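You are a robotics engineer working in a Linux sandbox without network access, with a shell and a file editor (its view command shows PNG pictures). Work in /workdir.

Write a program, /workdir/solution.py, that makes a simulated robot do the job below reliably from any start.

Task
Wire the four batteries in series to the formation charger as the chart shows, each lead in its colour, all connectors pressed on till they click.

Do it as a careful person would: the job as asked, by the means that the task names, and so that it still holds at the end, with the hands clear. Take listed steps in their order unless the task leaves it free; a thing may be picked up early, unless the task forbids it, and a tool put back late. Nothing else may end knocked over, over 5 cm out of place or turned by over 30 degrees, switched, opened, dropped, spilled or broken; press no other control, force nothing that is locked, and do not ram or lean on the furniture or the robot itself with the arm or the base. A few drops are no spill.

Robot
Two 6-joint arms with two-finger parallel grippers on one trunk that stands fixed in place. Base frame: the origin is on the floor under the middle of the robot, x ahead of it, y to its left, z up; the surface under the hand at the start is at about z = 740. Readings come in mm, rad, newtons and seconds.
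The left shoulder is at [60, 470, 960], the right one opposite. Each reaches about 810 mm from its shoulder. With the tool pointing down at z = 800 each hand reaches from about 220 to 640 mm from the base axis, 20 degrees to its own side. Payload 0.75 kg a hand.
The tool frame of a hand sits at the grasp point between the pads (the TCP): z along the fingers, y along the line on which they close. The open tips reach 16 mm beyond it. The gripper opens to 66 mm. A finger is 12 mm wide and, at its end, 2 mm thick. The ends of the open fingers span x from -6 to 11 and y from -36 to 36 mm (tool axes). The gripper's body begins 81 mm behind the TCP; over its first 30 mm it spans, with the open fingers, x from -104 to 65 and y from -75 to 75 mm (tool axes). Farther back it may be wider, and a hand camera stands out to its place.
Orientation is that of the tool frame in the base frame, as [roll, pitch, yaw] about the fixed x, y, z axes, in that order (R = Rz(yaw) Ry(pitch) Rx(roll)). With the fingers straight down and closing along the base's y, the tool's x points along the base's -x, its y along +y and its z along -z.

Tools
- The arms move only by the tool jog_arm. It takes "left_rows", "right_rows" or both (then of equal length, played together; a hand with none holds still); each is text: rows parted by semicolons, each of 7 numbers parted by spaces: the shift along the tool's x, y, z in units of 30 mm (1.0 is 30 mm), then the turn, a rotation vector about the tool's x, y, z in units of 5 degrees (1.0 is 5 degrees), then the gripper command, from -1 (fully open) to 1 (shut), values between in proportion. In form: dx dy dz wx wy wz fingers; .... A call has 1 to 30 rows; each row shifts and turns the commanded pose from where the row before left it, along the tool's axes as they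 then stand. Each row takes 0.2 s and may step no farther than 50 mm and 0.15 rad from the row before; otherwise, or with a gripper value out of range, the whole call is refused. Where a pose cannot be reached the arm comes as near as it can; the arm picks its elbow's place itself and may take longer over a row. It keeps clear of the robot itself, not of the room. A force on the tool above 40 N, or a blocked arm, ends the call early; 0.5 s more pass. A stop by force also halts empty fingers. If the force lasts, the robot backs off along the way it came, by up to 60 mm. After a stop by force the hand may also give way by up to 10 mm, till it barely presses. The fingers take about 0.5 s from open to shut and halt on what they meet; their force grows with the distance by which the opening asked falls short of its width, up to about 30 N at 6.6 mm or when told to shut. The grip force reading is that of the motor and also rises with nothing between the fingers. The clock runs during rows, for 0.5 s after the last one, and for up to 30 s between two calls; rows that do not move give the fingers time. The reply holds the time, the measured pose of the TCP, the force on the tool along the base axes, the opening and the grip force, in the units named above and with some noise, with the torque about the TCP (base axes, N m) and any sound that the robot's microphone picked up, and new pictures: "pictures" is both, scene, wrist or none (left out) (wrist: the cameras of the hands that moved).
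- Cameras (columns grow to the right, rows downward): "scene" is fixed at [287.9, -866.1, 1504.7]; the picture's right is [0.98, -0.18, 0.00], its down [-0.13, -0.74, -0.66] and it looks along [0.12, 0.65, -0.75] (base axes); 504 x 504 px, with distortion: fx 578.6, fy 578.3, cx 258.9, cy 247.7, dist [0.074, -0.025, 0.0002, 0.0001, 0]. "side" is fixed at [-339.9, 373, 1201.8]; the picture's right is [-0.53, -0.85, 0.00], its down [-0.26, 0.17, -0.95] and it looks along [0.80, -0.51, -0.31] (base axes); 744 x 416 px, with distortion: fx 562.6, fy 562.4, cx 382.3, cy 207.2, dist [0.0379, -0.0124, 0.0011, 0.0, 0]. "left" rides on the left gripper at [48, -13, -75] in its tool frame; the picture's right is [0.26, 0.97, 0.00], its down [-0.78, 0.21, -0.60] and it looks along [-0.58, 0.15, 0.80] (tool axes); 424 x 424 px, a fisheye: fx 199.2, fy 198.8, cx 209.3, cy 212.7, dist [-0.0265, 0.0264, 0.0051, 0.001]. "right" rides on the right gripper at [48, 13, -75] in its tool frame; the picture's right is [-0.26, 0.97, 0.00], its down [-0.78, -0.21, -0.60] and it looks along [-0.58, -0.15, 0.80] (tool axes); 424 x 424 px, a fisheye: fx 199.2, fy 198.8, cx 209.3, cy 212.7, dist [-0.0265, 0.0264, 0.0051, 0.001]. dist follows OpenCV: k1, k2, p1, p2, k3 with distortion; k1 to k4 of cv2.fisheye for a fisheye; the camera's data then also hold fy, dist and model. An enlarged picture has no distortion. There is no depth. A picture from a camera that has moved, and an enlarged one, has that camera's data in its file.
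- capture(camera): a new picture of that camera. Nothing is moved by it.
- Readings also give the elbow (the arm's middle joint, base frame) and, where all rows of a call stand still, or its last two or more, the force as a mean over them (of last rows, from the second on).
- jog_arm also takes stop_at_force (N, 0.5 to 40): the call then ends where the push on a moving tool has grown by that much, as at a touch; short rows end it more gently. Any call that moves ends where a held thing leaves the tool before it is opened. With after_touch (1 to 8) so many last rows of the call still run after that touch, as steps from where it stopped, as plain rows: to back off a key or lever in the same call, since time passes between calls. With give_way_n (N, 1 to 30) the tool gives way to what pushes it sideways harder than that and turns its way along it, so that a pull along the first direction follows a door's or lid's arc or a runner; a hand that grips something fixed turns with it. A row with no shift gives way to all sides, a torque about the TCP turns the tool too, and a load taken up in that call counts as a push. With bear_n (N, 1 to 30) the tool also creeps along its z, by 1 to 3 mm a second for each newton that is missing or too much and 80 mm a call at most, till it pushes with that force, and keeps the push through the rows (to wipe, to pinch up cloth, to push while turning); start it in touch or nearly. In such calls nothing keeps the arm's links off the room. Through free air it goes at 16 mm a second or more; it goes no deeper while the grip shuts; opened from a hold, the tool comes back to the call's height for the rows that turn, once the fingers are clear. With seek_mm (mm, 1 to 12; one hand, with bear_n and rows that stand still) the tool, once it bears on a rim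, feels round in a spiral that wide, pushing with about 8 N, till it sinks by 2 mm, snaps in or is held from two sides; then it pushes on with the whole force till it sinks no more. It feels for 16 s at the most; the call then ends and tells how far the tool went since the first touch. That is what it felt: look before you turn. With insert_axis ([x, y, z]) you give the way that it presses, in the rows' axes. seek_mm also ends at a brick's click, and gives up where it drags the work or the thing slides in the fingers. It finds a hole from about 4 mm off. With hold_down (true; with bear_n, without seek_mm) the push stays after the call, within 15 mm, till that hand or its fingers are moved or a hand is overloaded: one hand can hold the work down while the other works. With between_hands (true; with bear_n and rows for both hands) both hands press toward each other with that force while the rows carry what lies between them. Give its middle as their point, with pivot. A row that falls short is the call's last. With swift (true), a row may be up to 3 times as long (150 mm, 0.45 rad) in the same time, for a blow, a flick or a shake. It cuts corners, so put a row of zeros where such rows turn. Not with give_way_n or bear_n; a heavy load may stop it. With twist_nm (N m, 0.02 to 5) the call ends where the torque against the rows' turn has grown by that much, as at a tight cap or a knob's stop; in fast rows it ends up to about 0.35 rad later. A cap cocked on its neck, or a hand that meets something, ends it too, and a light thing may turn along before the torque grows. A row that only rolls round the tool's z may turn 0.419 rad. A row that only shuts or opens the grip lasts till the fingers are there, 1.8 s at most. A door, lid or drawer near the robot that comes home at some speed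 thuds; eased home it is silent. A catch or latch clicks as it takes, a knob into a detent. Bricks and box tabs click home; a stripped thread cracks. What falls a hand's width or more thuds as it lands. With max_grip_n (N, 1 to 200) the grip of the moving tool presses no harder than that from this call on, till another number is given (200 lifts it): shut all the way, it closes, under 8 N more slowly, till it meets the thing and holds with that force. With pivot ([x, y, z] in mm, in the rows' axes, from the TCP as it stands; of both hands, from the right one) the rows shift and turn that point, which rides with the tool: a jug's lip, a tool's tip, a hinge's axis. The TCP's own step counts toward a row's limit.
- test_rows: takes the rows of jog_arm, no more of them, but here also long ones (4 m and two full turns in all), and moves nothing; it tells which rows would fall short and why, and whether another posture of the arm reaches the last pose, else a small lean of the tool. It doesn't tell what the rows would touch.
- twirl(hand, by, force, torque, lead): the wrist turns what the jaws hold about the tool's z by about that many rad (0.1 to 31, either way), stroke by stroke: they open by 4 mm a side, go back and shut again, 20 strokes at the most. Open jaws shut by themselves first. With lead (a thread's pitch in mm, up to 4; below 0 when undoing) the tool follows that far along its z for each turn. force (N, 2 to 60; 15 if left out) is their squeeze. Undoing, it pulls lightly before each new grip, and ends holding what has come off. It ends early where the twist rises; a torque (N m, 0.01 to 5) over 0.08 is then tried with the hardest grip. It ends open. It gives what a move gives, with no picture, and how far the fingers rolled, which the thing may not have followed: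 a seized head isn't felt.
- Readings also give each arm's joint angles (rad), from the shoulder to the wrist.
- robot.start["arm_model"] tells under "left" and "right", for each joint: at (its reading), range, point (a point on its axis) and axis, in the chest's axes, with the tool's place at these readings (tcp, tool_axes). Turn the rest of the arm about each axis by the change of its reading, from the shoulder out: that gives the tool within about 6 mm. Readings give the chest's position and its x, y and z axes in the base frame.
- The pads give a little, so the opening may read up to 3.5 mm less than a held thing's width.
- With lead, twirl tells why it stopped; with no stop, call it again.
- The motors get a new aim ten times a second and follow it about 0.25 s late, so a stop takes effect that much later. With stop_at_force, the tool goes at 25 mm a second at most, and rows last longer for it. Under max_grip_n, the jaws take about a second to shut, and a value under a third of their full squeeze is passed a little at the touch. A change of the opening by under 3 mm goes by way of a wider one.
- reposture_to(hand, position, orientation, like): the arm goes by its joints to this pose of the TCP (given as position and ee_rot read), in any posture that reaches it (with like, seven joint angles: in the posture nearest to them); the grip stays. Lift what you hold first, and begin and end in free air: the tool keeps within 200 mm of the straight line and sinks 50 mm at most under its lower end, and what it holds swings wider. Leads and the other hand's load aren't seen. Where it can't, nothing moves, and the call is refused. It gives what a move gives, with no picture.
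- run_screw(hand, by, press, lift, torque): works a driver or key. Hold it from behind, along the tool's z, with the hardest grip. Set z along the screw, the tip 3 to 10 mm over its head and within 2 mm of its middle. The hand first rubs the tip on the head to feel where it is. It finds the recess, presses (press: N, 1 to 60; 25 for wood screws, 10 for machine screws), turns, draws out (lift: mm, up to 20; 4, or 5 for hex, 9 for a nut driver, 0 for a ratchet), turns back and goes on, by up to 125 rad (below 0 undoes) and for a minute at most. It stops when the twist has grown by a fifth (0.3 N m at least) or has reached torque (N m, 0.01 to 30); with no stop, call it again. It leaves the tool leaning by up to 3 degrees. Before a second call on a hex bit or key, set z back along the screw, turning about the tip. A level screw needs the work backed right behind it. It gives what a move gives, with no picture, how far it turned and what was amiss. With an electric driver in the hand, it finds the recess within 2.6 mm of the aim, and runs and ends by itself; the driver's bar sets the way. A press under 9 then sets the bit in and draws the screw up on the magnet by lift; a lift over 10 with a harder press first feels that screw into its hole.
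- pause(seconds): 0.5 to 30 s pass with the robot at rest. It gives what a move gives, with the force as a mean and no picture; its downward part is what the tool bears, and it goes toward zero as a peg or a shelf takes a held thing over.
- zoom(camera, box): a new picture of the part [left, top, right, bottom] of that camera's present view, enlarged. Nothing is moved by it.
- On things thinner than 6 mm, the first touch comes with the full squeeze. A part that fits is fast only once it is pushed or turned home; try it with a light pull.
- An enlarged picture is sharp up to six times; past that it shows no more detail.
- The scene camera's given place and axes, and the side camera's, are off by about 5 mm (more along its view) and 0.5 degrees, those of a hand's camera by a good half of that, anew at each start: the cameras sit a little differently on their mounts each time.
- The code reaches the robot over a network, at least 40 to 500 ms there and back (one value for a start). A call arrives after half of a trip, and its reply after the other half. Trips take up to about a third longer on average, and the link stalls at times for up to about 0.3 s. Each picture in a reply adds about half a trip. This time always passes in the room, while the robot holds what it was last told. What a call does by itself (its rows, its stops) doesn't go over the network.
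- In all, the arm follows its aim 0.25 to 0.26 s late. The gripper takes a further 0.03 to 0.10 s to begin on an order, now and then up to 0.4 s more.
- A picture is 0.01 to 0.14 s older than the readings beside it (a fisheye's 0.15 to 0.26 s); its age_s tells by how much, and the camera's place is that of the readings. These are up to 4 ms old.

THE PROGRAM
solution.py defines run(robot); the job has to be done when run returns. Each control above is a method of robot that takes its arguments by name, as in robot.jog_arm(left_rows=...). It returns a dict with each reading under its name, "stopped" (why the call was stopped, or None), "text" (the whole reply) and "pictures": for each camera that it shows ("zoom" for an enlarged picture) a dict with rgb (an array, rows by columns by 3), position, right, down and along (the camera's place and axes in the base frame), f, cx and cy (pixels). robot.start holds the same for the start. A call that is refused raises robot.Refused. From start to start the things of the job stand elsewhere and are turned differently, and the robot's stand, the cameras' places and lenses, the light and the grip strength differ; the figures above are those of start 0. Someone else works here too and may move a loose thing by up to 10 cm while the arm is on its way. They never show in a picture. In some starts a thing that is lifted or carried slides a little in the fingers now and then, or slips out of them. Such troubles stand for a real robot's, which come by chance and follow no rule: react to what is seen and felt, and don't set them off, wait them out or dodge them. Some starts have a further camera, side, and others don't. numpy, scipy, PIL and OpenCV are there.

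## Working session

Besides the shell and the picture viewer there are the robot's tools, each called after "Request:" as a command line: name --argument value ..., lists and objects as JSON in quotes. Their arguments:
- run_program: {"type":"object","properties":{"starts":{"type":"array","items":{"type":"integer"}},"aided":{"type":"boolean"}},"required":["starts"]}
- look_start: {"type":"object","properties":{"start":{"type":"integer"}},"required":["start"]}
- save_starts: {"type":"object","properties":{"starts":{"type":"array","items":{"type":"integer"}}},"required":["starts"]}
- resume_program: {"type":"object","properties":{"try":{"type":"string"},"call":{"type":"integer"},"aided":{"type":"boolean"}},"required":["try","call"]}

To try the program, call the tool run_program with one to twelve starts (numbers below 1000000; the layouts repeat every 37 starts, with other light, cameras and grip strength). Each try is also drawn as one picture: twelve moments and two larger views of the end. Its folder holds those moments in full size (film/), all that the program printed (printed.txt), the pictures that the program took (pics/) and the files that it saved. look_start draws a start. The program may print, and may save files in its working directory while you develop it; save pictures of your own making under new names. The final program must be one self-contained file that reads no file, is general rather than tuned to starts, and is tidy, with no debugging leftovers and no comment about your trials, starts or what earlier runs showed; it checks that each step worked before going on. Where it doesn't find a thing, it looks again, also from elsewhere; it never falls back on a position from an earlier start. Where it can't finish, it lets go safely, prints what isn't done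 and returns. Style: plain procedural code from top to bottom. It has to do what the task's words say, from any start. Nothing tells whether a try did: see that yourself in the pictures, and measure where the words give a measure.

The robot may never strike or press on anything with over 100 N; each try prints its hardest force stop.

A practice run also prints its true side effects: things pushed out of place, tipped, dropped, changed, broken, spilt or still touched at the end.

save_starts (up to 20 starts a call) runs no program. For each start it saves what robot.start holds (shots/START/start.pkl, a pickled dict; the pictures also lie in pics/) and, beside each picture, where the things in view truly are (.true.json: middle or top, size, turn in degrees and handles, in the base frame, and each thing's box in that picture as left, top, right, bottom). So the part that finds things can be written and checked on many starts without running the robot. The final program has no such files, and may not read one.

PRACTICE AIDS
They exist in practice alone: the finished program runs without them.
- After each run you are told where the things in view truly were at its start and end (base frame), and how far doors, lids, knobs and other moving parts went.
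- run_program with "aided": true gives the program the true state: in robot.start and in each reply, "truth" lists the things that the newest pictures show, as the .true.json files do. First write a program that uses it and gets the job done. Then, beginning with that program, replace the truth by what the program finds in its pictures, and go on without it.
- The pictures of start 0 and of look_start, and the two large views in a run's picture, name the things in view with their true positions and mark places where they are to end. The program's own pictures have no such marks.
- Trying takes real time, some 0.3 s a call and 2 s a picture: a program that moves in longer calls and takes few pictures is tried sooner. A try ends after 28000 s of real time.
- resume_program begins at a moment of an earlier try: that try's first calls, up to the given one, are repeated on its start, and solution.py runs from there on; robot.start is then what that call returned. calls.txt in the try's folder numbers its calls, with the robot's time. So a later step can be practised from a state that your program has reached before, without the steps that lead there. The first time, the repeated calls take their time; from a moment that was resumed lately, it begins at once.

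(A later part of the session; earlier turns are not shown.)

```bash
cd /workdir && cat src/d_plan.py
```

```text
# ---------------------------------------------------------------- planning

def sweep_distance(points):
    """How far points, given in the tool's frame, are from the room that the fingers sweep as they shut on a connector."""
    depth, x, y = 16 - points[..., 2], points[..., 0], abs(points[..., 1])
    out = np.stack([-depth, 0.95 * np.maximum(-2.2 - 0.32 * depth - x, x - 8 - 0.18 * depth),
                    np.maximum(RADIUS + 0.08 * depth - y, 0.93 * (y - PICK_OPENING / 2 - 2.3 - 0.38 * depth))], -1)
    return norm(np.maximum(out, 0)) + np.minimum(out.max(-1), 0)


def boot_gap(G):
    """The gap between the fingers and the boot, for tool poses in a connector's frame."""
    return sweep_distance(place(inverse(G), [(x, 0, BOOT_LEVEL) for x in (12, 16, 20)])).min(-1) - BOOT_RADIUS


def grasp_pose(around, lean, level):
    """The tool's pose in a connector's frame: the fingers close across it at this level, and lean from its axis."""
    R = turn(2, around) @ turn(1, lean) @ DOWN
    return pose(np.asarray(level)[..., None] * UP - R @ PINCH, R)


def grasps():
    """All grasps, by their turn about the connector and by their kind, and what each costs by itself."""
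    leans = np.radians([12, 24, 35, 44, 51, 57, 63, 70, 80, 90, 100, 112, 125, 140, 160])
    lean, level = combinations(np.concatenate([[0], leans, -leans, [np.pi]]), [5.5, 8, 11, 14, TOP_PINCH])
    G = grasp_pose(HEADINGS[:, None], lean, level)
    cost = shortfall(boot_gap(G), 4.0, 0.3) * np.where(level == TOP_PINCH, 0.3, 1) + 0.2 * np.minimum((level - 11) / 5, 1.8) ** 2
    return Record(poses=G, lean=lean, level=level, cost=cost, direct=abs(lean) < 1.6)


def shortfall(gap, ample, least):
    """No cost for an ample gap, a cost of 1 for the least one, and no way with less."""
    return np.where(gap >= least, ramp(gap, ample, least) ** 2, np.inf)


def tightness(gap):
    """What it costs to bring the gripper's body this near to something."""
    return 1.7 * shortfall(gap, 16, 0.5) + 1.5 * ramp(gap, 4, 0.5)


def posture_cost(arm, T, way_off, post=None, spare=None):
    """What it costs to hold the tool at these poses and to leave them along these shifts."""
    shape, T, way_off = T.shape[:-2], T.reshape(-1, 4, 4), np.broadcast_to(way_off, T.shape[:-2] + (3,)).reshape(-1, 3)
    q, off = solve(arm, T), solve(arm, shifted(T, way_off))
    cost = 0.6 * shortfall(np.minimum(slack(arm, q), slack(arm, off) + 0.04), 0.25, 0.03) + 0.1 * q[:, 3] ** 2
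    cost[~(abs(q - off).max(1) < 0.9)] = np.inf
    for test in (lambda good: tightness(body_clearance(arm, q[good], post, spare)),
                 lambda good: shortfall(finger_clearance(T[good], PICK_OPENING, post, spare), 4.5, 0.6),
                 lambda good: shortfall(body_clearance(arm, off[good], post, spare), 12, 4)):
        good = np.isfinite(cost)
        if good.any():
            cost[good] += test(good)
    return cost.reshape(shape), q.reshape(shape + (6,))


def pick_costs(arm, connector, kinds):
    """What each grasp costs on a connector where it is, and the joint angles for it."""
    T = connector.pose @ kinds.poses
    cost, q = np.where(T[..., 2, 2] < -0.45, kinds.cost, np.inf), np.zeros(T.shape[:2] + (6,))
    if connector.post is not None and connector.clicked:
        cost[:, kinds.level == TOP_PINCH] += 2
    cost[place(T, finger_points(PICK_OPENING)[[1, 5, 61, 65]])[..., 2].min(-1) < TABLE + 0.6] = np.inf
    good = np.isfinite(cost)
    more, q[good] = posture_cost(arm, T[good], -50 * T[good][:, :3, 2], spare=connector)
    cost[good] += more
    good = np.isfinite(cost)
    clutter = connector.clutter
    if clutter is None:
        clutter = np.vstack([np.zeros((1, 3))] + [other.cable for other in world.loose if other.cable is not None])
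    clutter = clutter[(norm(clutter - connector.middle) < 70) & (norm(clutter - connector.middle) > 13)]
    depths = ramp(sweep_distance(place(inverse(T[good]), clutter[::len(clutter) // 400 + 1])), 5, -1) ** 2
    cost[good] += 1.2 * depths.max(-1, initial=0) + 0.8 * np.minimum(depths.sum(-1) / 12, 1)
    for failed in world.failed_grasps:
        cost[good] += 0.8 * np.exp(-(norm(T[good][:, :3, 3] - failed[:3, 3]) / 15) ** 2 - (norm(T[good][:, :3, :3] - failed[:3, :3]).max(-1) / 0.4) ** 2)
    return cost, q


def seat_pose(post, heading, level=SEAT):
    """The pose of a connector on a post, or above it."""
    return world.fixture @ pose((*POSTS[post], level), turn(2, heading))


def seat_costs(arm, post, G):
    """What it costs to plug with these grasps, by grasp and by the boot's heading, and the joint angles for it."""
    cost, q = posture_cost(arm, seat_pose(post, HEADINGS) @ G[:, None], 30 * UP, post)
    return cost + 0.3 * (np.arccos(np.clip(-G[:, 2, 2, None], -1, 1)) / 0.8) ** 2, q


def ends_on(link):
    """The connectors that are on a link's posts."""
    return [world.plugged[post] for post in link.posts if post in world.plugged]


def boot_costs(link, post, anchor):
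    """Prefers a boot that points off the batteries and not away from the lead's other end, or the cable may get under the rim."""
    way = place(inverse(world.fixture), anchor)[:2] - POSTS[post]
    toward = np.cos(HEADINGS - np.arctan2(way[1], way[0]))
    return 0.12 * (1 - np.cos(HEADINGS - link.outward)) + (1.5 * ramp(toward, 0.1, -0.95) if ends_on(link) else 0.4 * (1 - toward))


def plugging_costs(kinds, pick_q, seats, boots):
    """What it costs to plug a connector once it is picked, by grasp."""
    (seat, seat_q), count = seats, len(HEADINGS)
    boot = boots[(np.arange(count) - np.arange(count)[:, None]) % count]
    roll = np.nan_to_num(abs(pick_q[..., 5][:, kinds.direct, None] - seat_q[..., 5]))
    cost = np.full(pick_q.shape[:2], np.inf)
    cost[:, kinds.direct] = (seat + boot[:, None] + 0.05 * roll).min(2)
    return cost


def pivoting_costs(kinds, plugging):
    """What it costs to plug a picked connector once it is pivoted in the fingers to a lean that costs less, by grasp."""
    costs = np.full(plugging.shape, np.inf)
    for level, sign in zip(*combinations([5.5, 8], [1, -1])):
        best = np.inf
        for k in np.flatnonzero((kinds.level == level) & (sign * kinds.lean > 0.7) & (abs(kinds.lean) < 3)):
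            costs[:, k] = best + 0.5 * ramp(abs(kinds.lean[k]), 1.6, 2.8) + 0.04 * (level - 5.5)
            best = np.where(np.isfinite(kinds.cost[:, k]), np.minimum(best, plugging[:, k] + kinds.cost[:, k]), np.inf)
    boot_under = unit(kinds.poses[..., :2, 2])[..., 0]
    return costs + shortfall(0.42 - boot_under, 0.3, 0)


def cable_needed(anchor, points):
    """The length of the shortest line from `anchor` to each point that passes over the batteries and the charger."""
    line = anchor + np.linspace(0, 1, 30)[:, None] * (points[:, None] - anchor)
    local, ground = place(inverse(world.fixture), line), np.zeros(line.shape[:2])
    for low, high in BLOCKS:
        ground = np.maximum(ground, np.all((local[..., :2] > low[:2]) & (local[..., :2] < high[:2]), -1) * (high[2] + 4.0))
    line[..., 2] = np.maximum(line[..., 2], ground)
    return (norm(line - anchor) + norm(line - points[:, None])).max(1)


def bench_spots(step, margin):
    """A grid of points at the height of a lying connector's middle."""
    x, y = (np.arange(low + margin, high - margin, step) for low, high in zip(*BENCH))
    return place(world.fixture, np.column_stack(combinations(x, y, [TABLE + RADIUS])))


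def spot_costs(spots):
    """What speaks against a connector lying at these spots: walls and the table's edges near by, and a long reach."""
    local = place(inverse(world.fixture), spots)[..., :2]
    edge = np.minimum(local - BENCH[0], BENCH[1] - local).min(-1)
    walls = np.minimum(fixture_distance(spots), room_distance(shifted_to(spots, 800), posts=False) * 1.5)
    reach = np.min([norm((spots - arm.shoulder)[:, :2]) for arm in world.arms], axis=0)
    return 2.5 * ramp(walls, 70, 0) ** 2 + 1.5 * ramp(edge, 65, 15) ** 2 + 3 * ramp(reach, 570, 720)


def crowding(spots, others):
    """What it costs that these connectors and their cables lie near the spots."""
    cost = np.zeros(len(spots))
    for other in others:
        cost += 2 * ramp(norm(spots - other.middle), 85, 25) ** 2
        if other.cable is not None:
            cost += 0.4 * ramp(cKDTree(other.cable).query(spots)[0], 45, 15)
    return cost


def open_spots(anchor, shortest, longest, here):
    """Spots on the table with room round them that take this much cable from `anchor`, if possible near `here`, and their costs."""
    spots = bench_spots(10, 25)
    spots = spots[(norm(spots - anchor) < CABLE_LENGTH + 100) & (room_distance(spots + 20 * UP) > 25)]
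    needed = cable_needed(anchor, spots)
    cost = spot_costs(spots) + crowding(spots, world.loose) + 0.001 * norm(spots - here) + np.maximum(0.01 * (shortest - needed), 0.06 * (needed - longest)).clip(0)
    chosen = []
    for _ in range(14):
        chosen.append(np.argmin(cost + 100 * (norm(spots[:, None] - spots[chosen]) < 32).any(1)))
    return spots[chosen], cost[chosen]


def lying_poses(spots):
    """By spot and by the heading of its top, the pose of a connector that lies there with its x axis down."""
    return pose(spots[:, None], turn(2, HEADINGS[::2]) @ turn(1, np.pi / 2)) @ pose((0, 0, -HEIGHT / 2))


def prospects(spots, post):
    """About what it would cost to plug a connector that lies at these spots, by spot and by the heading of its top."""
    lean = np.radians(np.outer([1, -1], [35, 44, 51, 57, 63, 70, 80, 90, 110, 130]).ravel())
    G = grasp_pose(np.pi * (lean > 0), lean, np.where(abs(lean) < 1.5, TOP_PINCH, 11))
    T, cost = lying_poses(spots)[:, :, None] @ G, 7
    for arm in world.arms:
        plugging = np.minimum(seat_costs(arm, post, G)[0].min(1), 2.5)
        cost = np.minimum(cost, (posture_cost(arm, T, -50 * T[..., :3, 2])[0] + plugging).min(-1))
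    return cost


def laying_spots(link, post):
    """Spots where a lead's other end may lie once this one is on `post`, and about what it would cost to plug it from there."""
    top, other_post = place(seat_pose(post, 0), (0, 0, BOOT_LEVEL)), link.posts[post == link.posts[0]]
    spots, cost = open_spots(top, 212, 235, top)
    return spots, cost + 0.6 * prospects(spots, other_post).mean(1)


def covering(link, others):
    """What it costs that the cable of a link will hang over these connectors."""
    middle = np.append(np.mean([POSTS[post] for post in link.posts], axis=0), TABLE + RADIUS) + 70 * turn(2, link.outward)[:, 0]
    return sum(6 * ramp(norm(other.middle - place(world.fixture, middle)), 110, 60) for other in others)


def choose_spot(arm, link, post, connector):
    """Where to lay the other end of a connector's lead before plugging this one on `post`, and what this choice of lead costs."""
    (spots, cost), others = link.spots[post], [other for other in world.loose if other is not connector and other is not connector.partner]
    cost = cost + crowding(spots, others) + 0.02 * np.maximum(norm((spots - arm.shoulder)[:, :2]) - 620, 0)
    cost += sum(0.5 * ramp(norm(spots - spot), 50, 20) for spot in world.tried)
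    own = 0.2 * spot_costs(connector.middle[None])[0] + sum(0.8 * (norm(connector.middle - spot) < 25) for spot in world.tried)
    return spots[cost.argmin()], cost.min() + own + covering(link, others)


def parking_spot(arm, source, busy):
    """An open spot for the end of a lead that is now at `source`, away from the place `busy`."""
    spots = bench_spots(10, 45)
    cost = spot_costs(spots) + crowding(spots, world.loose) + 3 * ramp(norm(spots - busy), 220, 60) + 0.002 * norm(spots - source)
    return spots[np.argmin(cost + 3 * ramp(norm((spots - arm.shoulder)[:, :2]), 520, 620))]


def resting_poses(arm, held, post, anchor, busy):
    """Tool poses at which the held connector is just over an open spot of the table, away from `busy`; the best first."""
    heading, tilt = combinations(HEADINGS[::2], np.radians(np.arange(-50, 51, 10)))
    R = turn(2, heading) @ turn(1, tilt) @ DOWN
    top, boot = R @ held[:3, 2], R @ held[:3, 0]
    rise, pointing = top[:, 2], np.round(np.arctan2(top[:, 1], top[:, 0]) / HEADINGS[2]).astype(int)
    height = np.maximum(HEIGHT / 2 * abs(rise) + RADIUS * np.sqrt(1 - np.minimum(rise ** 2, 1)), BOOT_RADIUS - BOOT_END * boot[:, 2]) + 2
    own = np.interp(rise, [-1, -0.75, -0.1, 0.1, 0.9, 0.99], [4, 1.5, 0, 0, 1, 0]) + 0.3 * tilt ** 2
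    (spots, costs), poses = open_spots(anchor, 110, 200, tool(arm)[:3, 3]), []
    for spot, cost, later in zip(spots, costs, prospects(spots, post)):
        T = pose(shifted_to(spot, TABLE) + height[:, None] * UP - R @ place(held, (0, 0, HEIGHT / 2)), R)
        total, q = posture_cost(arm, T, -50 * R[:, :, 2])
        total = 0.5 * total + own + cost + 0.3 * (1 - boot @ unit(anchor - spot)) + 0.1 * np.nan_to_num(abs(q[:, 5] - joints(arm)[5]))
        total += 0.6 * np.where(abs(rise) < 0.75, (2 * later[pointing] + later[pointing - 1] + later[(pointing + 1) % len(later)]) / 4, later.mean())
        total += 3 * ramp(norm(spot - busy), 150, 50) + sum(0.5 * ramp(norm(spot - other), 50, 20) for other in world.tried)
        poses += [(total[k], T[k]) for k in np.argsort(total)[:2] if np.isfinite(total[k])]
    return [T for _, T in sorted(poses, key=lambda item: item[0])]


def lean_of(held):
    return np.arctan2(held[..., 0, 2], -held[..., 2, 2])


def pivoted(held, lean):
    """The pose in the tool's frame of the held connector once it has pivoted between the pads to this lean."""
    return pose(PINCH, turn(1, lean_of(held) - lean)) @ pose(-PINCH) @ held


def seating_cost(arm, post, held):
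    return seat_costs(arm, post, inverse(held)[None])[0].min()


def pivot_plans(arm, held, post, anchor):
    """Ways to pivot the held connector for plugging: it lies on the table, and the tool swings toward its top.

    Each is a cost, the tool's poses and the connector's last pose in the tool's frame; the best come first.
    """
    (spots, spot_cost), plans = open_spots(anchor, 60, 180, tool(arm)[:3, 3]), []
    for lean in np.sign(lean_of(held)) * np.radians([30, 37, 44, 51, 57, 63, 70]):
        stages = pivoted(held, np.linspace(lean_of(held), lean, 9))
        gaps = boot_gap(inverse(stages))
        seating = seating_cost(arm, post, stages[-1]) + min(seating_cost(arm, post, pivoted(held, lean + 0.12 * np.sign(lean))), 4)
        own = shortfall(gaps[-1], 4.0, -0.5) + shortfall(gaps[1:].min(), 1.0, -1.0) + seating / 2
        if abs(lean) > abs(lean_of(held)) - 0.1 or np.isinf(own):
            continue
        rim, dip = np.array([RADIUS, 0, HEIGHT]), np.clip(abs(lean_of(stages)) - np.pi / 2, 0, 0.6)
        for roll in (0, -0.25, 0.25):
            spin = turn(2, roll - np.arctan2(stages[-1, 2, 1], stages[-1, 2, 0]))
            C = lying_poses(spots)[:, :, None] @ pose(rim, turn(1, dip)) @ pose(-rim, spin)
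            T, roots = C @ inverse(stages), place(C[:, :, -1], CABLE_HANGS)
            (first, q_first), (last, q_last) = (posture_cost(arm, T[:, :, k], 35 * UP) for k in (0, -1))
            detour = 20 * (1 - np.sum(C[:, :, -1, :3, 0] * unit(anchor - roots), -1))
            taut = ramp(cable_needed(anchor, roots.reshape(-1, 3)).reshape(detour.shape) + detour, 185, 245)
            cost = own + 0.3 * spot_cost[:, None] + 0.5 * first + last + shortfall(-spin[0, 0], -0.1, -0.4) + abs(roll) + 0.005 * detour + 2.5 * taut
            cost += np.nan_to_num(0.1 * abs(q_first[..., 5] - joints(arm)[5]) + 0.3 * abs(q_first - q_last).max(-1))
            plans += [(cost[k, row.argmin()], T[k, row.argmin()], stages[-1]) for k, row in enumerate(cost) if np.isfinite(row.min())]
    return sorted(plans, key=lambda plan: plan[0])
```

```bash
cd /workdir && cat src/e_act.py
```

```text
# ---------------------------------------------------------------- handling

def holds(arm):
    return abs(world.reply[arm.name + '_width'] - 2 * RADIUS + 1) < 2.2


def centred(held):
    """A connector's pose in the tool's frame, as the shut fingers leave it."""
    axis = held[:3, 2]
    R = Rotation.from_rotvec(np.cross(axis, unit(axis * (1, 0, 1)))).as_matrix() @ held[:3, :3]
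    pinched = place(held, (0, 0, (PINCH - held[:3, 3]) @ axis))
    return pose(pinched * (1, 0, 1) - R[:, 2] * ((PINCH - held[:3, 3]) @ axis), R)


def take(arm, connector, grasp):
    """Shuts the fingers on a connector; gives its pose in the tool's frame, or None."""
    goal = connector.pose @ grasp
    stand_off = next((T for T in (shifted(goal @ pose((0, 0, -50)), rise * UP) for rise in (30, 15)) if slack(arm, solve(arm, T)) > 0), goal @ pose((0, 0, -50)))
    world.failed_grasps.append(goal)
    make_way(arm)
    arm.opening = PICK_OPENING
    if not (travel(arm, solve(arm, stand_off), 25) and glide(arm, goal @ pose((0, 0, -50))) and glide(arm, goal @ pose((0, 0, -27)), rest=2)):
        return None
    seen = connector.pose if connector.post else last_look(arm, connector)
    if seen is not None:
        goal = seen @ grasp
        settle(arm, goal @ pose((0, 0, -22)), PINCH, 1.0)
        glide(arm, goal @ pose((0, 0, -12)), 6)
        if settle(arm, goal @ pose((0, 0, -11)), PINCH, 1.8) < 4 and glide(arm, goal @ pose((0, 0, -2)), 6):
            if norm(tool(arm)[:3, 3] - goal[:3, 3]) < 9 and settle(arm, goal, PINCH, 0.6) < 2.4:
                grip(arm, 0, 5)
                if holds(arm):
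                    return centred(inverse(tool(arm)) @ seen)
    let_go(arm)
    return None


def pull_off(arm):
    """Pulls harder and harder on the held connector till it pops out of its click; tells whether it did."""
    pops = world.pops
    for force in range(10, 36, 5):
        if world.pops == pops and holds(arm):
            follow(arm, [solve(arm, shifted(tool(arm), 2 * UP))], rest=2, force=-force)
    return world.pops > pops


def lift(arm):
    """Lifts what the fingers have taken; lets go if it doesn't come along."""
    if glide(arm, shifted(tool(arm), 32 * UP), 8, force=0) and holds(arm):
        world.failed_grasps.pop()
        return True
    let_go(arm)
    return False


def let_go(arm):
    """Opens the fingers, draws them off the connector and takes the hand straight up, so that it hooks no cable."""
    grip(arm, PICK_OPENING, 4)
    for steps in (((24, 4), (12, 20), (0, 30), (-15, 40)), ((0, 55), (0, 30), (20, 15))):
        goals = [shifted(tool(arm) @ pose((0, 0, -back)), rise * UP) for back, rise in steps]
        for goal in sorted(goals, key=lambda goal: slack(arm, solve(arm, goal)) < 0):
            if glide(arm, goal, 10):
                break


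def reach_with(arm, q, point, target):
    """Sets the first three of these joint angles so that a point of the tool comes to `target`."""
    q = q.copy()
    for _ in range(8):
        at = place(forward(arm, q), point)
        J = (place(forward(arm, q[:, None] + 1e-4 * np.eye(6)[:3]), point) - at[:, None]) / 1e-4
        step = np.linalg.solve(J @ np.swapaxes(J, 1, 2) + 50 * np.eye(3), J @ (target - at)[..., None])[..., 0]
        q[:, :3] = np.clip(q[:, :3] + np.clip(step, -0.3, 0.3), (JOINT_LOW + arm.offset)[:3], (JOINT_HIGH + arm.offset)[:3])
    return q


def load_clearance(arm, q, held, post=None):
    """The least gap between the room and the arm with the connector that it holds."""
    T = forward(arm, q)
    points = place(T @ held, [(0, 0, 6), (0, 0, 27)])
    load = np.minimum(room_distance(points, post), loose_distance(points)).min(-1) - 12
    return np.minimum(np.minimum(body_clearance(arm, q, post) - 4, finger_clearance(T, 2 * RADIUS, post)), load)


def carry(arm, held, goal, anchor, post=None, vias=()):
    """Takes the held connector to the tool pose `goal`, clear of everything and within its cable's length of `anchor`.

    The cable's root goes by way of `vias`; the wrist turns at the first of them, where the cable hangs down from the hand.
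    """
    ends, point = np.array([joints(arm), solve(arm, goal)]), place(held, CABLE_HANGS)
    a, b = place(forward(arm, ends), point)
    paths = [(34.0 * bool(vias) + 0.015 * norm(b - a), np.vstack([ends[:1], straight(arm, goal)]))]
    for height in (0, 805, 877, 892, 912, 935, 965):
        over_a, over_b = (shifted_to(p, max(height, p[2])) for p in (a, b))
        for penalty, detour in [(0.5, [])] if not vias else [(0.5, [vias[0], *vias]), (30.0, [])]:
            corners, leg = np.array([a, over_a, *detour, over_b, b]), 2 if detour else 1
            part = np.linspace(0, len(corners) - 1, 16 * len(corners) - 15)
            line = np.column_stack([np.interp(part, np.arange(len(corners)), column) for column in corners.T])
            for choice, window in enumerate(((leg, leg + 1), (leg - 0.7, leg + 0.7), (leg + 0.3, len(corners) - 1.9))):
                q = reach_with(arm, ends[0] + ramp(part, *window)[:, None] * (ends[1] - ends[0]), point, line)
                short = norm(place(forward(arm, q), point) - line).max()
                paths.append((penalty + 0.3 * choice + 0.02 * short + 0.015 * norm(np.diff(corners, axis=0)).sum(), np.vstack([q[:-1], ends[1:]])))
    best = None
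    for cost, q in paths:
        if slack(arm, q).min() > -0.08 and abs(np.diff(q, axis=0)).max() < 0.6 and (best is None or cost < best[0]):
            gaps, line = load_clearance(arm, q, held, post), place(forward(arm, q), point)
            needed = np.minimum(12, np.minimum(gaps[0] + 0.15 * norm(line - a), gaps[-1] + 0.15 * norm(line - b)))
            stretch = cable_needed(anchor, line) if anchor is not None else np.zeros(1)
            cost += 2 * max((needed - gaps).max(), 0) + 0.5 * max(stretch.max() - max(stretch[0], stretch[-1], CABLE_LENGTH - 10), 0)
            if best is None or cost < best[0]:
                best = cost, q, gaps.min() - min(gaps[0], gaps[-1], 2)
    return best is not None and best[2] > -2 and follow(arm, best[1], 20.0, rest=2) and holds(arm)


def show_pose(arm, held, anchor, goal):
    """A tool pose, if possible on the way to `goal`, at which the hand's camera sees bare table behind the held connector."""
    now, point = tool(arm), place(held, (0, 0, HEIGHT / 2))
    here = place(now, point)
    x, y, z, pitch, roll, yaw = combinations(*[[0, -30, 30, -70, 70, -120, 120]] * 2, [790, 830, 880], [0, -0.4, 0.4], [0, -0.4, 0.4], [0, -0.7, 0.7])
    R, spots = turn(2, yaw) @ now[:3, :3] @ turn(1, pitch) @ turn(0, roll), np.column_stack([here[0] + x, here[1] + y, z])
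    T = pose(spots - R @ point, R)
    cameras, q = place(T, arm.mount[:3, 3]), solve(arm, T)
    stretch = np.maximum(cable_needed(anchor, spots) - max(CABLE_LENGTH - 15, cable_needed(anchor, here[None])[0]), 0)
    cost = 0.002 * (norm(spots - here) + norm(spots - goal)) + 0.25 * (abs(pitch) + abs(roll) + abs(yaw)) + 0.04 * stretch
    others = np.vstack([np.zeros((1, 3))] + [np.vstack([other.middle, *([] if other.cable is None else other.cable)]) for other in world.loose])
    for across in np.array([(0, 0, 0), (22, 0, 8), (-22, 0, -8), (0, 16, 0), (0, -16, 0)]):
        way = unit(place(T, point + across) - cameras)
        ground = cameras + way * ((TABLE + 5 - cameras[:, 2]) / np.minimum(way[:, 2], -1e-3))[:, None]
        local = place(inverse(world.fixture), ground)[:, :2]
        bare = np.isinf(fixture_range(cameras, way)) & np.all((local > BENCH[0]) & (local < (220, BENCH[1][1])), -1)
        cost += 0.6 * ~bare + 0.12 * (cKDTree(others).query(ground)[0] < 18)
    cost[slack(arm, q) < 0.05] = np.inf
    chosen = np.argsort(cost)[:400]
    cost = cost[chosen] + shortfall(np.nan_to_num(load_clearance(arm, q[chosen], held)), 14, 7)
    return T[chosen[cost.argmin()]] if np.isfinite(cost.min()) else now


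def lower_on_post(arm, post, heading, held):
    """Lets the held connector feel its way on to the post; gives the tool's pose on the seat, or None after lifting it off again."""
    seated, mouth, clicks = seat_pose(post, heading) @ inverse(held), held[:3, 3], world.clicks
    for height in (10, 6, 3):
        creep(arm, shifted(seated, (POST_TOP - SEAT + height) * UP), mouth)
    error = settle(arm, shifted(seated, (POST_TOP - SEAT + 3) * UP), mouth, 1.6)
    lower = forward(arm, solve(arm, shifted(tool(arm), -5 * UP)) - arm.offset)
    if error < 4 and np.isfinite(lower).all():
        axis = unit((inverse(forward(arm, arm.read)) @ lower)[:3, 3])
        jog(arm, ['0 0 0 0 0 0 1'] * 2, bear_n=7, seek_mm=7, insert_axis=axis.tolist())
        off = place(tool(arm), mouth) - place(seated, mouth)
        if world.clicks > clicks or (norm(off[:2]) < 6 and off[2] < 8):
            return shifted(seated, off * (1, 1, 0) * min(1, 2 / (norm(off[:2]) + 0.01)))
    for _ in range(6):
        if place(tool(arm), mouth)[2] < POST_TOP + 12:
            glide(arm, shifted(tool(arm), 7 * UP), 4)
    return None


def bear_down(arm, seated, most, centring=0.0):
    """Presses harder and harder, with up to `most` newtons, till a click is heard or the tool leaves its pose `seated`.

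    It steers against a sideways drift by the share `centring`.
    """
    clicks, steer = world.clicks, np.zeros(2)
    for force in np.arange(8, most + 10, 4):
        off = tool(arm)[:3, 3] - seated[:3, 3]
        steer -= centring * off[:2]
        if world.clicks > clicks or off[2] < -5 or norm(off[:2]) > 8:
            break
        if not follow(arm, [solve(arm, shifted(seated, (*steer, off[2] - 0.5)))], rest=2, force=force) or felt(arm)[2] > most:
            break
    follow(arm, [joints(arm)], force=4)


def press_top(post):
    """Presses a connector that sits loose on its post home with the shut fingertips."""
    lean = np.radians([0, 12, -12, 24, -24, 35, -35, 45, -45])
    G, costs = grasp_pose(0, lean, HEIGHT + 3.5 * np.cos(lean) + 4.5 * abs(np.sin(lean))), []
    for arm in world.arms:
        cost, q = seat_costs(arm, post, G)
        costs.append(cost + 0.1 * np.nan_to_num(abs(q - joints(arm)).max(-1)) + 0.5 * arm.parked)
    which, kind, heading = np.unravel_index(np.argmin(costs), np.shape(costs))
    arm = world.arms[which]
    make_way(arm)
    seated, clicks = seat_pose(post, HEADINGS[heading]) @ G[kind], world.clicks
    arm.opening = 0
    if np.isfinite(np.min(costs)) and travel(arm, solve(arm, shifted(seated, 35 * UP)), 20):
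        glide(arm, shifted(seated, 20 * UP), 8)
        settle(arm, shifted(seated, 14 * UP), PINCH, 1.0)
        glide(arm, shifted(seated, 2 * UP), 3, force=2)
        if world.clicks == clicks:
            bear_down(arm, seated, 26, 0.6)
        glide(arm, shifted(tool(arm), 45 * UP), 12)


def bring_down(arm, held, goal, anchor):
    """Takes the held connector to just over the tool pose `goal`, at which it is on the table; tells whether it got there."""
    vias = [anchor + 125 * UP] if abs(solve(arm, goal) - joints(arm))[5] > 1.6 else []
    if not (holds(arm) and carry(arm, held, shifted(goal, 22 * UP), anchor, vias=vias)):
        return False
    return glide(arm, shifted(goal, 2 * UP), 6, force=0) and norm(tool(arm)[:3, 3] - goal[:3, 3]) < 15


def set_down(arm, held, link, post, anchor, busy):
    """Puts the held connector on the table, away from the place `busy` and handy for `post`, and lets go."""
    for goal in resting_poses(arm, held, post, anchor, busy)[:12:2] if holds(arm) else ():
        if bring_down(arm, held, goal, anchor):
            creep(arm, goal, PINCH, force=1)
            break
    for end in ends_on(link):
        end.far_end = shifted_to(place(tool(arm) @ held, (0, 0, HEIGHT / 2)), TABLE + RADIUS)
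    let_go(arm)


def pivot(arm, held, link, post, anchor):
    """Lets the table turn the held connector between the pads if it can be plugged better then; gives its pose in the tool's frame."""
    for attempt in range(3):
        cost = seating_cost(arm, post, held)
        able = holds(arm) and cost > PIVOT_COST + 0.5 and place(inverse(held), PINCH)[2] < 15
        plans = [plan for plan in pivot_plans(arm, held, post, anchor) if plan[0] + PIVOT_COST / 2 < cost] if able else []
        if not plans:
            break
        _, poses, expected = plans[min(3 * attempt, len(plans) - 1)]
        swung = bring_down(arm, held, poses[0], anchor) and follow(arm, solve(arm, poses), 4, force=6)
        for force in (9, 12, 15):
            if swung and tool(arm)[2, 3] > poses[-1, 2, 3] + 1.5 and felt(arm)[2] < 20:
                follow(arm, solve(arm, poses[-1:]), rest=2, force=force)
        glide(arm, shifted(tool(arm), 35 * UP), 8, force=0)
        held = check_hold(arm, expected if swung else held, link, post, anchor)[0]
    return held


def check_hold(arm, held, link, post, anchor):
    """The held connector's pose in the tool's frame, and whether a picture bears it out."""
    if not holds(arm):
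        return held, False
    carry(arm, held, show_pose(arm, held, anchor, seat_pose(post, 0, POST_TOP + 25)[:3, 3]), anchor)
    seen = look_in_hand(arm, link.colour, held)
    return (held, False) if seen is None else (seen, True)


def choose_heading(arm, held, link, post, anchor, failed=()):
    """The best heading of the boot on `post`, if possible none of those that have failed, and the tool's pose over the post for it."""
    cost, q = (value[0] for value in seat_costs(arm, post, inverse(held)[None]))
    cost = cost + boot_costs(link, post, anchor) + 0.05 * np.nan_to_num(abs(q[:, 5] - joints(arm)[5]))
    cost += sum(0.4 * ramp(np.cos(HEADINGS - heading), 0.85, 1) for heading in failed)
    heading = HEADINGS[cost.argmin()]
    return heading, seat_pose(post, heading, POST_TOP + 16) @ inverse(held) if np.isfinite(cost.min()) else None


def lay(arm, held, wrist, source, spot):
    """Lifts the held connector till its lead's other end, now at `source`, hangs free, and lowers that end on to `spot`.

    The wrist ends up turned as it is for the tool pose `wrist`.
    """
    track, point = np.vstack([np.linspace(tool(arm)[:3, 3], source, 20), np.linspace(source, spot, 20)]), place(held, CABLE_HANGS)
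    height = CABLE_LENGTH + (945 if fixture_distance(shifted_to(track, TABLE + RADIUS)).min() < 3 else 825)
    q = reach_with(arm, solve(arm, wrist)[None], point, spot[None] + (CABLE_LENGTH + 5) * UP)[0]
    return holds(arm) and carry(arm, held, forward(arm, q), None, vias=[shifted_to(source, height), shifted_to(spot, height)])


def plug(arm, held, link, post, anchor, failed):
    """Puts the held connector on `post` and presses it home; its lead's other end is at `anchor`. Tells whether it got on.

    It comes in backwards, so that the cable trails; after each try in the list `failed` it comes from farther out.
    """
    heading, hover = choose_heading(arm, held, link, post, anchor, failed)
    way = unit(turn(2, heading)[:, 0] + 1.3 * len(failed) * turn(2, link.outward)[:, 0])
    vias = [anchor + (125 + 25 * len(failed)) * UP, place(world.fixture, 85 * way + (*POSTS[post], SEAT + 70))] if ends_on(link) else []
    failed.append(heading)
    if hover is None or not holds(arm) or not carry(arm, held, hover, anchor, post, vias):
        return False
    clicks = world.clicks
    seated = lower_on_post(arm, post, heading, held)
    if seated is None:
        return False
    if world.clicks == clicks:
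        bear_down(arm, seated, 20)
    world.plugged[post] = connector_at(seat_pose(post, heading), link.colour, post, far_end=anchor, bystanders=[other.middle for other in world.loose])
    let_go(arm)
    for _ in range(2):
        if world.clicks == clicks:
            press_top(post)
    world.plugged[post].clicked = world.clicks > clicks
    return True
```

```bash
cd /workdir && cat src/f_job.py src/z_run.py src/dev.py src/hooks.py
```

```text
# ---------------------------------------------------------------- the job

def done(link):
    return sum(end.clicked for end in ends_on(link)) == 2


def count_loose(colour):
    return sum(2 - len(ends_on(link)) for link in LINKS if link.colour == colour)


def dubious(connector):
    """Whether this may be no connector at all, but a dark spot on the batteries or a knot of cables."""
    return connector.colour == 'black' and (connector.middle[2] > TABLE + 35 or connector.flaw > 0.9)


def observe(colour):
    """Finds the loose connectors of a colour, and their cables; looks farther while some are missing."""
    near, far = ('right', 'left') if colour == 'black' else ('left', 'right')
    views, count = [], count_loose(colour)
    for stage, side in enumerate((near, 'strips', far)):
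        views += survey(LOOKOUTS[side])
        world.loose = []
        found = find_connectors(views, colour, count, [753])
        if stage and len(found) < count:
            found = find_connectors(views, colour, count, [753, 775, 795, 815])
        if len(found) == count and all(connector.middle[2] < TABLE + 35 for connector in found):
            break
    for other in COLOURS:
        if other != colour and count_loose(other) and (stage or 'black' not in (colour, other)):
            find_connectors(views, other, count_loose(other), [753])
    for name in {connector.colour for connector in world.loose}:
        pair_up(views, name)
    return found


def mismatch(connector, end):
    """What speaks against a connector being on the lead of a plugged `end`: it isn't where that was left, or it was there before."""
    if end.post is None:
        return 0.0
    return min((norm(connector.middle - end.far_end) / 35) ** 2, 12) - 6 + 25 * any(norm(connector.middle - spot) < 7 for spot in end.bystanders)


def pair_up(views, colour):
    """Gives each loose connector of a colour its lead's other end, how sure that is, and the course of its cable."""
    loose = [connector for connector in world.loose if connector.colour == colour]
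    ends = loose + [ends_on(link)[0] for link in LINKS if link.colour == colour and len(ends_on(link)) == 1]
    cables = trace_cables(views, colour, ends) if len(ends) > 1 else {}
    ways = sorted((sum(cables[one, other][0] + mismatch(ends[one], ends[other]) - 24 for one, other in pairs), pairs)
                  for pairs in pairings(list(range(len(ends))), count_loose(colour) - len(loose) + 2 * sum(map(dubious, loose))))
    for pair in ways[0][1]:
        cost, course = cables[pair]
        for one, other in (pair, pair[::-1]):
            ends[one].partner = ends[other]
            ends[one].sureness = min([total - ways[0][0] for total, pairs in ways if pair not in pairs], default=99)
            ends[one].cable = np.linspace(course[:-1], course[1:], 3, endpoint=False).reshape(-1, 3) if cost < 15 else None


def bare_posts(posts, distances):
    """Those of these posts whose bright tops show in pictures from above."""
    views = survey([POSTS[post] for post in posts], POST_TOP, distances)
    marks = [tuple(mark[:2]) for match in filter(None, map(match_posts, views)) for mark in match.marks]
    return [post for post in posts if POSTS[post] in marks]


def check_posts():
    """Strikes off the connectors whose posts show bare, and do so again at a second look."""
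    for post in bare_posts(bare_posts(list(world.plugged), (190, 230)), (150, 175)):
        del world.plugged[post]


def surplus():
    """By how many the connectors that count as clicked exceed the clicks less the pops that were heard."""
    return sum(end.clicked for end in world.plugged.values()) - world.clicks + world.pops


def mend(former_surplus):
    """After a pop, strikes off the connector that has come off, or presses on them all till the one that sits loose has clicked."""
    check_posts()
    for post in list(world.plugged)[::-1]:
        if surplus() > former_surplus:
            press_top(post)


def best_option(link, connectors):
    """The best choice of connector, arm, grasp and post for the next end of a link; None if there is no way.

    A connector is plugged as it is picked, or pivoted in the fingers first; failing that, it is laid down elsewhere.
    """
    posts, kinds, options = [post for post in link.posts if post not in world.plugged], grasps(), []
    for arm in world.arms:
        picks = [(connector, *pick_costs(arm, connector, kinds)) for connector in connectors if norm(connector.middle - arm.shoulder) < 780]
        for post in posts if picks else ():
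            seats = seat_costs(arm, post, kinds.poses[0, kinds.direct])
            for connector, pick, q in picks:
                anchor, rest = (ends_on(link)[0].middle, 0.0) if ends_on(link) else choose_spot(arm, link, post, connector)
                plugging = plugging_costs(kinds, q, seats, boot_costs(link, post, anchor))
                costs = pick + np.minimum(np.minimum(plugging, PIVOT_COST + pivoting_costs(kinds, plugging)), 7 + 0.4 * (abs(kinds.lean) - 1.3) ** 2)
                options.append(Record(arm=arm, connector=connector, post=post, anchor=anchor, rest=rest, cost=costs.min(),
                                      grasp=kinds.poses.reshape(-1, 4, 4)[costs.argmin()]))
    return min((option for option in options if np.isfinite(option.cost)), key=lambda option: option.cost + option.rest, default=None)


def in_a_heap(link, option, source):
    """Whether the held lead, whose other end is at `source`, shares the place where that end is to be laid with another of its colour."""
    others = [other.middle for other in world.loose if other.colour == link.colour and other is not option.connector.partner]
    own = min(norm(source - option.anchor), norm(option.connector.middle - option.anchor))
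    return link.colour == 'black' and link.clearings < 3 and own < 120 and any(norm(other - option.anchor) < 70 for other in others)


def deliver(link, option, held, source):
    """Plugs the held connector, or else puts it down.

    A first end's partner, now at `source`, is laid where it is easy to find, or out of the way if this lead isn't to be plugged yet.
    """
    arm, post, first = option.arm, option.post, not ends_on(link)
    anchor, hover, pops = source if first else option.anchor, None, world.pops
    if not (first and in_a_heap(link, option, source)):
        held = pivot(arm, held, link, post, anchor)
        hover = choose_heading(arm, held, link, post, option.anchor)[1]
    if first:
        spot, wrist = (parking_spot(arm, source, option.anchor), tool(arm)) if hover is None else (option.anchor, hover)
        link.setbacks, link.clearings = 0, link.clearings + (hover is None)
        world.tried.append(spot)
        anchor = spot if lay(arm, held, wrist, source, spot) else source
    failed = []
    while hover is not None and not plug(arm, held, link, post, anchor, failed):
        held, seen = check_hold(arm, held, link, post, anchor)
        if not seen or world.pops > pops or len(failed) == 3:
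            break
        held = pivot(arm, held, link, post, anchor)
        hover = choose_heading(arm, held, link, post, anchor)[1]
    if post not in world.plugged:
        set_down(arm, held, link, post, anchor, option.anchor)


def advance(link):
    """Looks for the next end of a link on the table, takes it and delivers it."""
    connectors = observe(link.colour)
    if ends_on(link):
        connectors = [connector for connector in connectors if connector.partner is ends_on(link)[0] and connector.sureness > 5]
    else:
        connectors = [connector for connector in connectors if connector.partner is None or connector.partner.post is None]
    option = best_option(link, connectors)
    if option is None:
        link.setbacks += MOST_SETBACKS
        return
    connector = option.connector
    for end in ends_on(link):
        end.far_end = connector.middle
    if not examine(option.arm, connector):
        world.phantoms.append(connector.middle)
        option = None
    option = option and best_option(link, [connector])
    link.setbacks += 1 if option else 2
    world.tried.append(connector.middle)
    held = option and take(option.arm, connector, option.grasp)
    if held is not None and lift(option.arm):
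        world.loose = [other for other in world.loose if other is not connector]
        deliver(link, option, held, (connector.partner or connector).middle)


def replug(link, end):
    """Pulls an end off its post and plugs it anew: it hasn't clicked, or its lead's other end can't be had where it lies."""
    observe(link.colour)
    del world.plugged[end.post]
    option, clicks, pops = best_option(link, [end]), world.clicks, world.pops
    held = option and take(option.arm, end, option.grasp)
    if held is not None and end.clicked and not pull_off(option.arm):
        let_go(option.arm)
    elif held is not None and lift(option.arm):
        deliver(link, option, check_hold(option.arm, held, link, end.post, end.far_end)[0], end.far_end)
        return
    world.plugged[end.post], link.setbacks = end, MOST_SETBACKS - 1
    if held is not None:
        end.clicked = (end.clicked or world.clicks > clicks) and world.pops == pops
    check_posts()


def wire(link):
    """Works on a link till both its ends have clicked or the tries are used up."""
    world.loose, world.tried, world.failed_grasps, world.phantoms = [], [], [], []
    for _ in range(12):
        ends, former_surplus = sorted(ends_on(link), key=lambda end: end.clicked), surplus()
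        if done(link) or world.reply['time'] > PATIENCE:
            return
        link.spots = link.spots or {post: laying_spots(link, post) for post in link.posts}
        if ends and (not ends[0].clicked or link.setbacks >= MOST_SETBACKS):
            replug(link, ends[0])
        else:
            advance(link)
        if surplus() > former_surplus:
            mend(former_surplus)


def set_up(robot):
    """Finds the batteries, calibrates both arms and finds the chart; tells whether that worked."""
    world.robot, world.arms = robot, [new_arm(name, robot.start) for name in ('left', 'right')]
    note(robot.start)
    for arm in world.arms:
        resume(arm)
        park(arm)
    first, views = find_fixture() or find_fixture(), []
    for arm in sorted(world.arms, key=lambda arm: arm is not first):
        make_way(arm)
        more = first and (calibrate_arm(arm) or calibrate_arm(arm))
        if not more:
            return False
        views += more
    for view in views:
        aim_view(view)
        classify(view)
    find_chart(views + survey(LOOKOUTS['strips']))
    return True


def run(robot):
    if set_up(robot):
        observe('blue')
        charger_links = sorted(LINKS[:2], key=lambda link: covering(link, [other for other in world.loose if other.colour != link.colour]))
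        for _ in range(3):
            for link in charger_links + LINKS[2:]:
                wire(link)
            check_posts()
            if all(map(done, LINKS)) or world.reply['time'] > PATIENCE:
                break
    for arm in world.arms:
        park(arm)
    for link in LINKS:
        if not done(link):
            print(f'Not done: the {link.colour} lead from {link.posts[0]} to {link.posts[1]}.')
import os,re,pickle,time
np.set_printoptions(precision=2,suppress=True,linewidth=200)
def startno():
    m=re.search(r'start(\d+)',os.getcwd()); return int(m.group(1)) if m else 0
DOWN=np.diag([-1.,1,-1])
def ori(yaw,tilt,roll=0): return turn(2,np.radians(yaw))@turn(1,-np.radians(tilt))@turn(0,np.radians(roll))@DOWN
def boot(robot):
    world.robot=robot; world.arms=[new_arm(h,robot.start) for h in('left','right')]; world.matches=[]; world.fixture=None
    note(robot.start)
    for a in world.arms: resume(a)
def cons(r,col=''): return [t for t in r['truth'] if t['name'].endswith(col+' connector')]
def cal(robot,which=('right','left')):
    boot(robot)
    for a in world.arms: park(a)
    first=find_fixture(); V=[]
    for a in sorted(world.arms,key=lambda a:a is not first):
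        if a.name in which: V+=calibrate_arm(a)
        park(a)
    for a in world.arms: print(a.name,np.degrees(a.offset).round(1),a.mount_error[:3].round(1),[(len(m.marks),round(float(np.sqrt((m.miss**2).mean())),2)) for m in world.matches if m.view.arm is a])
    print('fixture',world.fixture[:2,3],np.degrees(world.fixture[1,0]).round(2),world.reply['time'])
    return V
def save(name,*x):
    w=dict(vars(world)); w['robot']=None; w['reply']={k:v for k,v in w['reply'].items() if k!='pictures'}
    pickle.dump((w,*x),open(name,'wb'))
def restore(name,robot=None):
    w,*x=pickle.load(open(name,'rb')); vars(world).update(w); world.robot=robot
    return x
LIMIT=2500
_run=run
TRUTH={}
def fmt(x):
    if isinstance(x,np.ndarray) and x.shape==(4,4): return 'T'+str(x[:3,3].round(1))
    if isinstance(x,Record): return getattr(x,'name',None) or (desc(x.pose) if hasattr(x,'pose') else '')
    if isinstance(x,(list,tuple)): return ''
    return str(x)
def loc(p): return place(inverse(world.fixture),p)
def desc(T):
    m=loc(place(T,(0,0,16.5)))
    return f"({m[0]:.1f},{m[1]:.1f},{m[2]:.1f}) tilt {np.degrees(np.arccos(np.clip(T[2,2],-1,1))):.0f} top@{np.degrees(np.arctan2(T[1,2],T[0,2])):.0f} boot@{np.degrees(np.arctan2(T[1,0],T[0,0])):.0f}/{np.degrees(np.arcsin(T[2,0])):.0f}"
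def gdesc(G):
    H=inverse(G); p=place(G,PINCH); z=G[:3,2]
    return f"lean {np.degrees(np.arctan2(G[2,0],-G[2,2])):.0f} s {p[2]:.1f} off {np.hypot(*p[:2]):.1f} around {np.degrees(np.arctan2(-G[0,1],G[1,1])):.0f}"
def truth(p):
    if not TRUTH.get('t'): return ''
    o=np.append(np.round((world.fixture[:2,3]-(25,0))/50)*50+(25,0),0)
    t=min(TRUTH['t'],key=lambda t:norm(t['centre']-o-loc(p)))
    return f"| true {t['centre']-o} err {(loc(p)-(t['centre']-o)).round(1)} tilt {t['tilt']} yaw {t['yaw']}"
def log(*a): print(f"[{world.reply['time']:.0f}s #{NC[0]}]",*a)
NC=[0]; SAVED=[]
def hook(name,after):
    f=globals()[name]
    def g(*a,**k):
        t0=time.process_time(); r=f(*a,**k); dt=time.process_time()-t0
        m=after(r,*a,**k)
        if m is not None: log(name,m,f'cpu {dt:.0f}' if dt>4 else '')
        return r
    globals()[name]=g
def keep(tag,*x):
    m=world.matches; world.matches=[]; o=[a.optics for a in world.arms]
    for a in world.arms: a.optics=a.optics and Record(**{**vars(slim(a.optics)),'rgb':np.zeros((424,424,0))})
    save(f'{NC[0]:04d}_{tag}.pkl',*x,TRUTH.get('t')); world.matches=m
    for a,v in zip(world.arms,o): a.optics=v
LAST={}
def slim(v):
    w=Record(**vars(v))
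    for k in('maps','hand','reach','bare','gaps'): vars(w).pop(k,None)
    return w
def a_obs(r,col):
    return col+''.join(f"\n      {c.colour[:3]} {desc(c.pose)} flaw {c.flaw:.2f} -> {None if c.partner is None else (loc(c.partner.middle)[:2].round(),round(float(c.sureness),1),c.cable is not None)}" for c in world.loose)
hook('observe',a_obs)
def a_find(r,views,col): keep('find_'+col,[slim(v) for v in views])
hook('pair_up',a_find)
hook('best_option',lambda o,l,c:f'NONE of {len(c)}' if o is None else f"{o.cost:.2f}+{o.rest:.2f} {o.arm.name} {loc(o.connector.middle)[:2].round()} {o.post} {gdesc(o.grasp)}  anchor {loc(o.anchor)[:2].round()}")
def a_insp(r,arm,t,*a): LAST['insp']=LAST.get('insp',[])+r
hook('inspect',a_insp)
def a_ex(r,arm,c):
    V=LAST.pop('insp',[]); keep('exam',[slim(v) for v in V],c.colour,c.middle); return f"{r} {desc(c.pose)} flaw {c.flaw:.2f} views {len(V)} {truth(c.middle)}"
hook('examine',a_ex)
def a_cu(r,*a): LAST['cu']=r
hook('close_up',a_cu)
def a_ll(r,arm,c):
    keep('last',slim(LAST['cu']),c.colour,c.pose); return 'gone' if r is None else f"{(place(r,(0,0,16.5))-c.middle).round(1)}"
hook('last_look',a_ll)
hook('grip',lambda r,arm,o,*a:f"{o} -> {r}" if o==0 else None)
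def a_pick(r,arm,c,g):
    LAST['held']=r; return 'FAILED' if r is None else gdesc(inverse(r))+f" q {joints(arm).round(2)}"
hook('take',a_pick)
hook('lift',lambda r,arm:None if r else 'FAILED')
hook('pivot',lambda r,arm,held,l,p,a:None if r is held and seating_cost(arm,p,r)<2 else ('UNCHANGED' if r is held else gdesc(inverse(r)))+f' cost {seating_cost(arm,p,r):.1f}')
hook('bring_down',lambda r,arm,h,g,a:None if r else f'FAILED {(tool(arm)[:3,3]-g[:3,3]).round(1)}')
hook('pivot_plans',lambda r,arm,held,*a:f"{len(r)} "+(f"{r[0][0]:.1f} {gdesc(inverse(r[0][2]))} at {desc(r[0][1][-1]@r[0][2])}" if r else ''))
hook('in_a_heap',lambda r,*a:'HEAP' if r else None)
_settle=settle
def settle(arm,goal,point,tol):
    global creep
    c0=creep; L=[]
    def creep(*a,**k):
        L.append((place(tool(arm),point)-place(goal,point)).round(1)); return c0(*a,**k)
    try: r=_settle(arm,goal,point,tol)
    finally: creep=c0
    if r>2.3: log('settle',round(r,1),tol,*L,'F',world.reply[arm.name+'_ft_force'])
    return r
hook('lay',lambda r,arm,held,w,s,spot:f"{r} from {loc(s)[:2].round()} to {loc(spot)[:2].round()} root at {loc(place(tool(arm)@held,CABLE_HANGS)).round()}")
hook('check_posts',lambda r:str(list(world.plugged)))
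hook('plug',lambda r,arm,held,l,p,a,f:p+' '+('OFF' if p not in world.plugged else 'CLICKED' if world.plugged[p].clicked else 'UNCLICKED'))
hook('replug',lambda r,l,e:'done '+e.post)
hook('resting_poses',lambda r,arm,held,*a:desc(r[0]@held) if r else 'NONE')
def a_ih(r,arm,col,h):
    keep('hand',slim(LAST['cu']),col,h,r)
    if r is None: return 'NO FIT '+truth(place(tool(arm)@h,(0,0,16.5)))
    LAST['held']=r; T=tool(arm)@r
    return f"{gdesc(inverse(r))} mouth moved {(r[:3,3]-h[:3,3]).round(1)} now {desc(T)} {truth(place(T,(0,0,16.5)))}"
hook('look_in_hand',a_ih)
hook('carry',lambda r,arm,h,*a,**k:None if r else f"FAILED w {world.reply[arm.name+'_width']}")
TR=[]
def traced(name):
    f=globals()[name]
    def g(arm,*a):
        global send
        s0=send; L=[]; post=a[0] if isinstance(a[0],str) else LAST.get('post'); LAST['post']=post; held=LAST['held']
        def send(arm,aims,rest=1):
            r=s0(arm,aims,rest); e=loc((tool(arm)@held)[:3,3] if name!='press_top' else place(tool(arm),(2.9,0,16)))-(*POSTS[post],0); f=world.reply.get(arm.name+'_mean force')
            L.append(f"({e[0]:.1f},{e[1]:.1f},{e[2]:.1f}"+(f"|{f[2]:.0f}" if f is not None else '')+f"{'*' if world.reply.get('heard') else ''})"); return r
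        pre=''
        if name=='lower_on_post':
            c0=world.clicks
            T=tool(arm)@held; m=place(T,(0,0,16.5))
            if TRUTH.get('t'): close_up(arm,m,32)
            pre=f"q {joints(arm).round(2)} {desc(T)} {truth(m)}\n      "
        try: r=f(arm,*a)
        finally: send=s0
        if name=='lower_on_post':
            T=tool(arm)@held; L.append(f" END {(loc(T[:3,3])-(*POSTS[post],0)).round(1)} {'CLICK' if world.clicks>c0 else ''} {LAST.get('seek')}")
        log(name,post,'FAILED' if r is None and name=='lower_on_post' else '',pre+''.join(L)); return r
    globals()[name]=g
for n in('lower_on_post','bear_down'): traced(n)
hook('press_top',lambda r,p:f'{p} clicks {world.clicks} pops {world.pops}')
hook('mend',lambda r,s:f'{s} -> {surplus()}')
hook('pull_off',lambda r,a:f'pops {world.pops} F {felt(a)}')
hook('resume',lambda r,arm:LAST.get('text') if world.matches else None)
_send=send
def send(arm,aims,rest=1):
    r=_send(arm,aims,rest)
    if len(aims): LAST['text']=f"lead {((arm.aim-arm.read)*1e3).round()} q {arm.read.round(2)}"
    return r
hook('set_down',lambda r,*a:'done')
hook('sight_fixture',lambda r,arm,reach:f'{arm.name} {len(world.matches[-1].marks) if r[1] else 0}' if reach>100 else None)
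hook('travel',lambda r,*a,**k:None if r else 'FAILED')
hook('find_chart',lambda r,*a:f"{loc(world.chart[:3,3]).round()} {world.chart_width} fixture {world.fixture[:2,3].round(1)} res {np.mean([norm(m.miss).mean() for m in world.matches]):.2f} n {len(world.matches)}")
class Rb:
    def __init__(s,robot): s.robot=robot; s.start=robot.start
    def __getattr__(s,k):
        if k=='Refused': return s.robot.Refused
        def f(**kw):
            if world.reply and world.reply['time']>LIMIT: raise TimeoutError
            r=getattr(s.robot,k)(**kw); NC[0]+=1
            if 'seek_mm' in kw: LAST['seek']=str(r['stopped']).split('):')[-1].split('; the comm')[0][:40]+str([l.split(':')[1] for l in r['text'].split('\n') if 'first touch' in l])
            if r.get('truth') and r.get('pictures'): TRUTH['t']=[t for t in r['truth'] if 'connector' in t['name']] or TRUTH.get('t')
            if world.reply and 'seek_mm' not in kw and (r.get('stopped') or (r.get('heard') and 'snap' not in str(r['heard']))): log('!!',k,r.get('stopped'),r.get('heard'))
            return r
        return f
def run(robot):
    import sys,traceback; sys.stdout=open('log.txt','w',buffering=1)
    try: _run(Rb(robot))
    except Exception: print(traceback.format_exc())
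    log('END',sum(getattr(e,'clicked',0) for e in world.plugged.values()),'clicked; cpu',round(time.process_time()))
```

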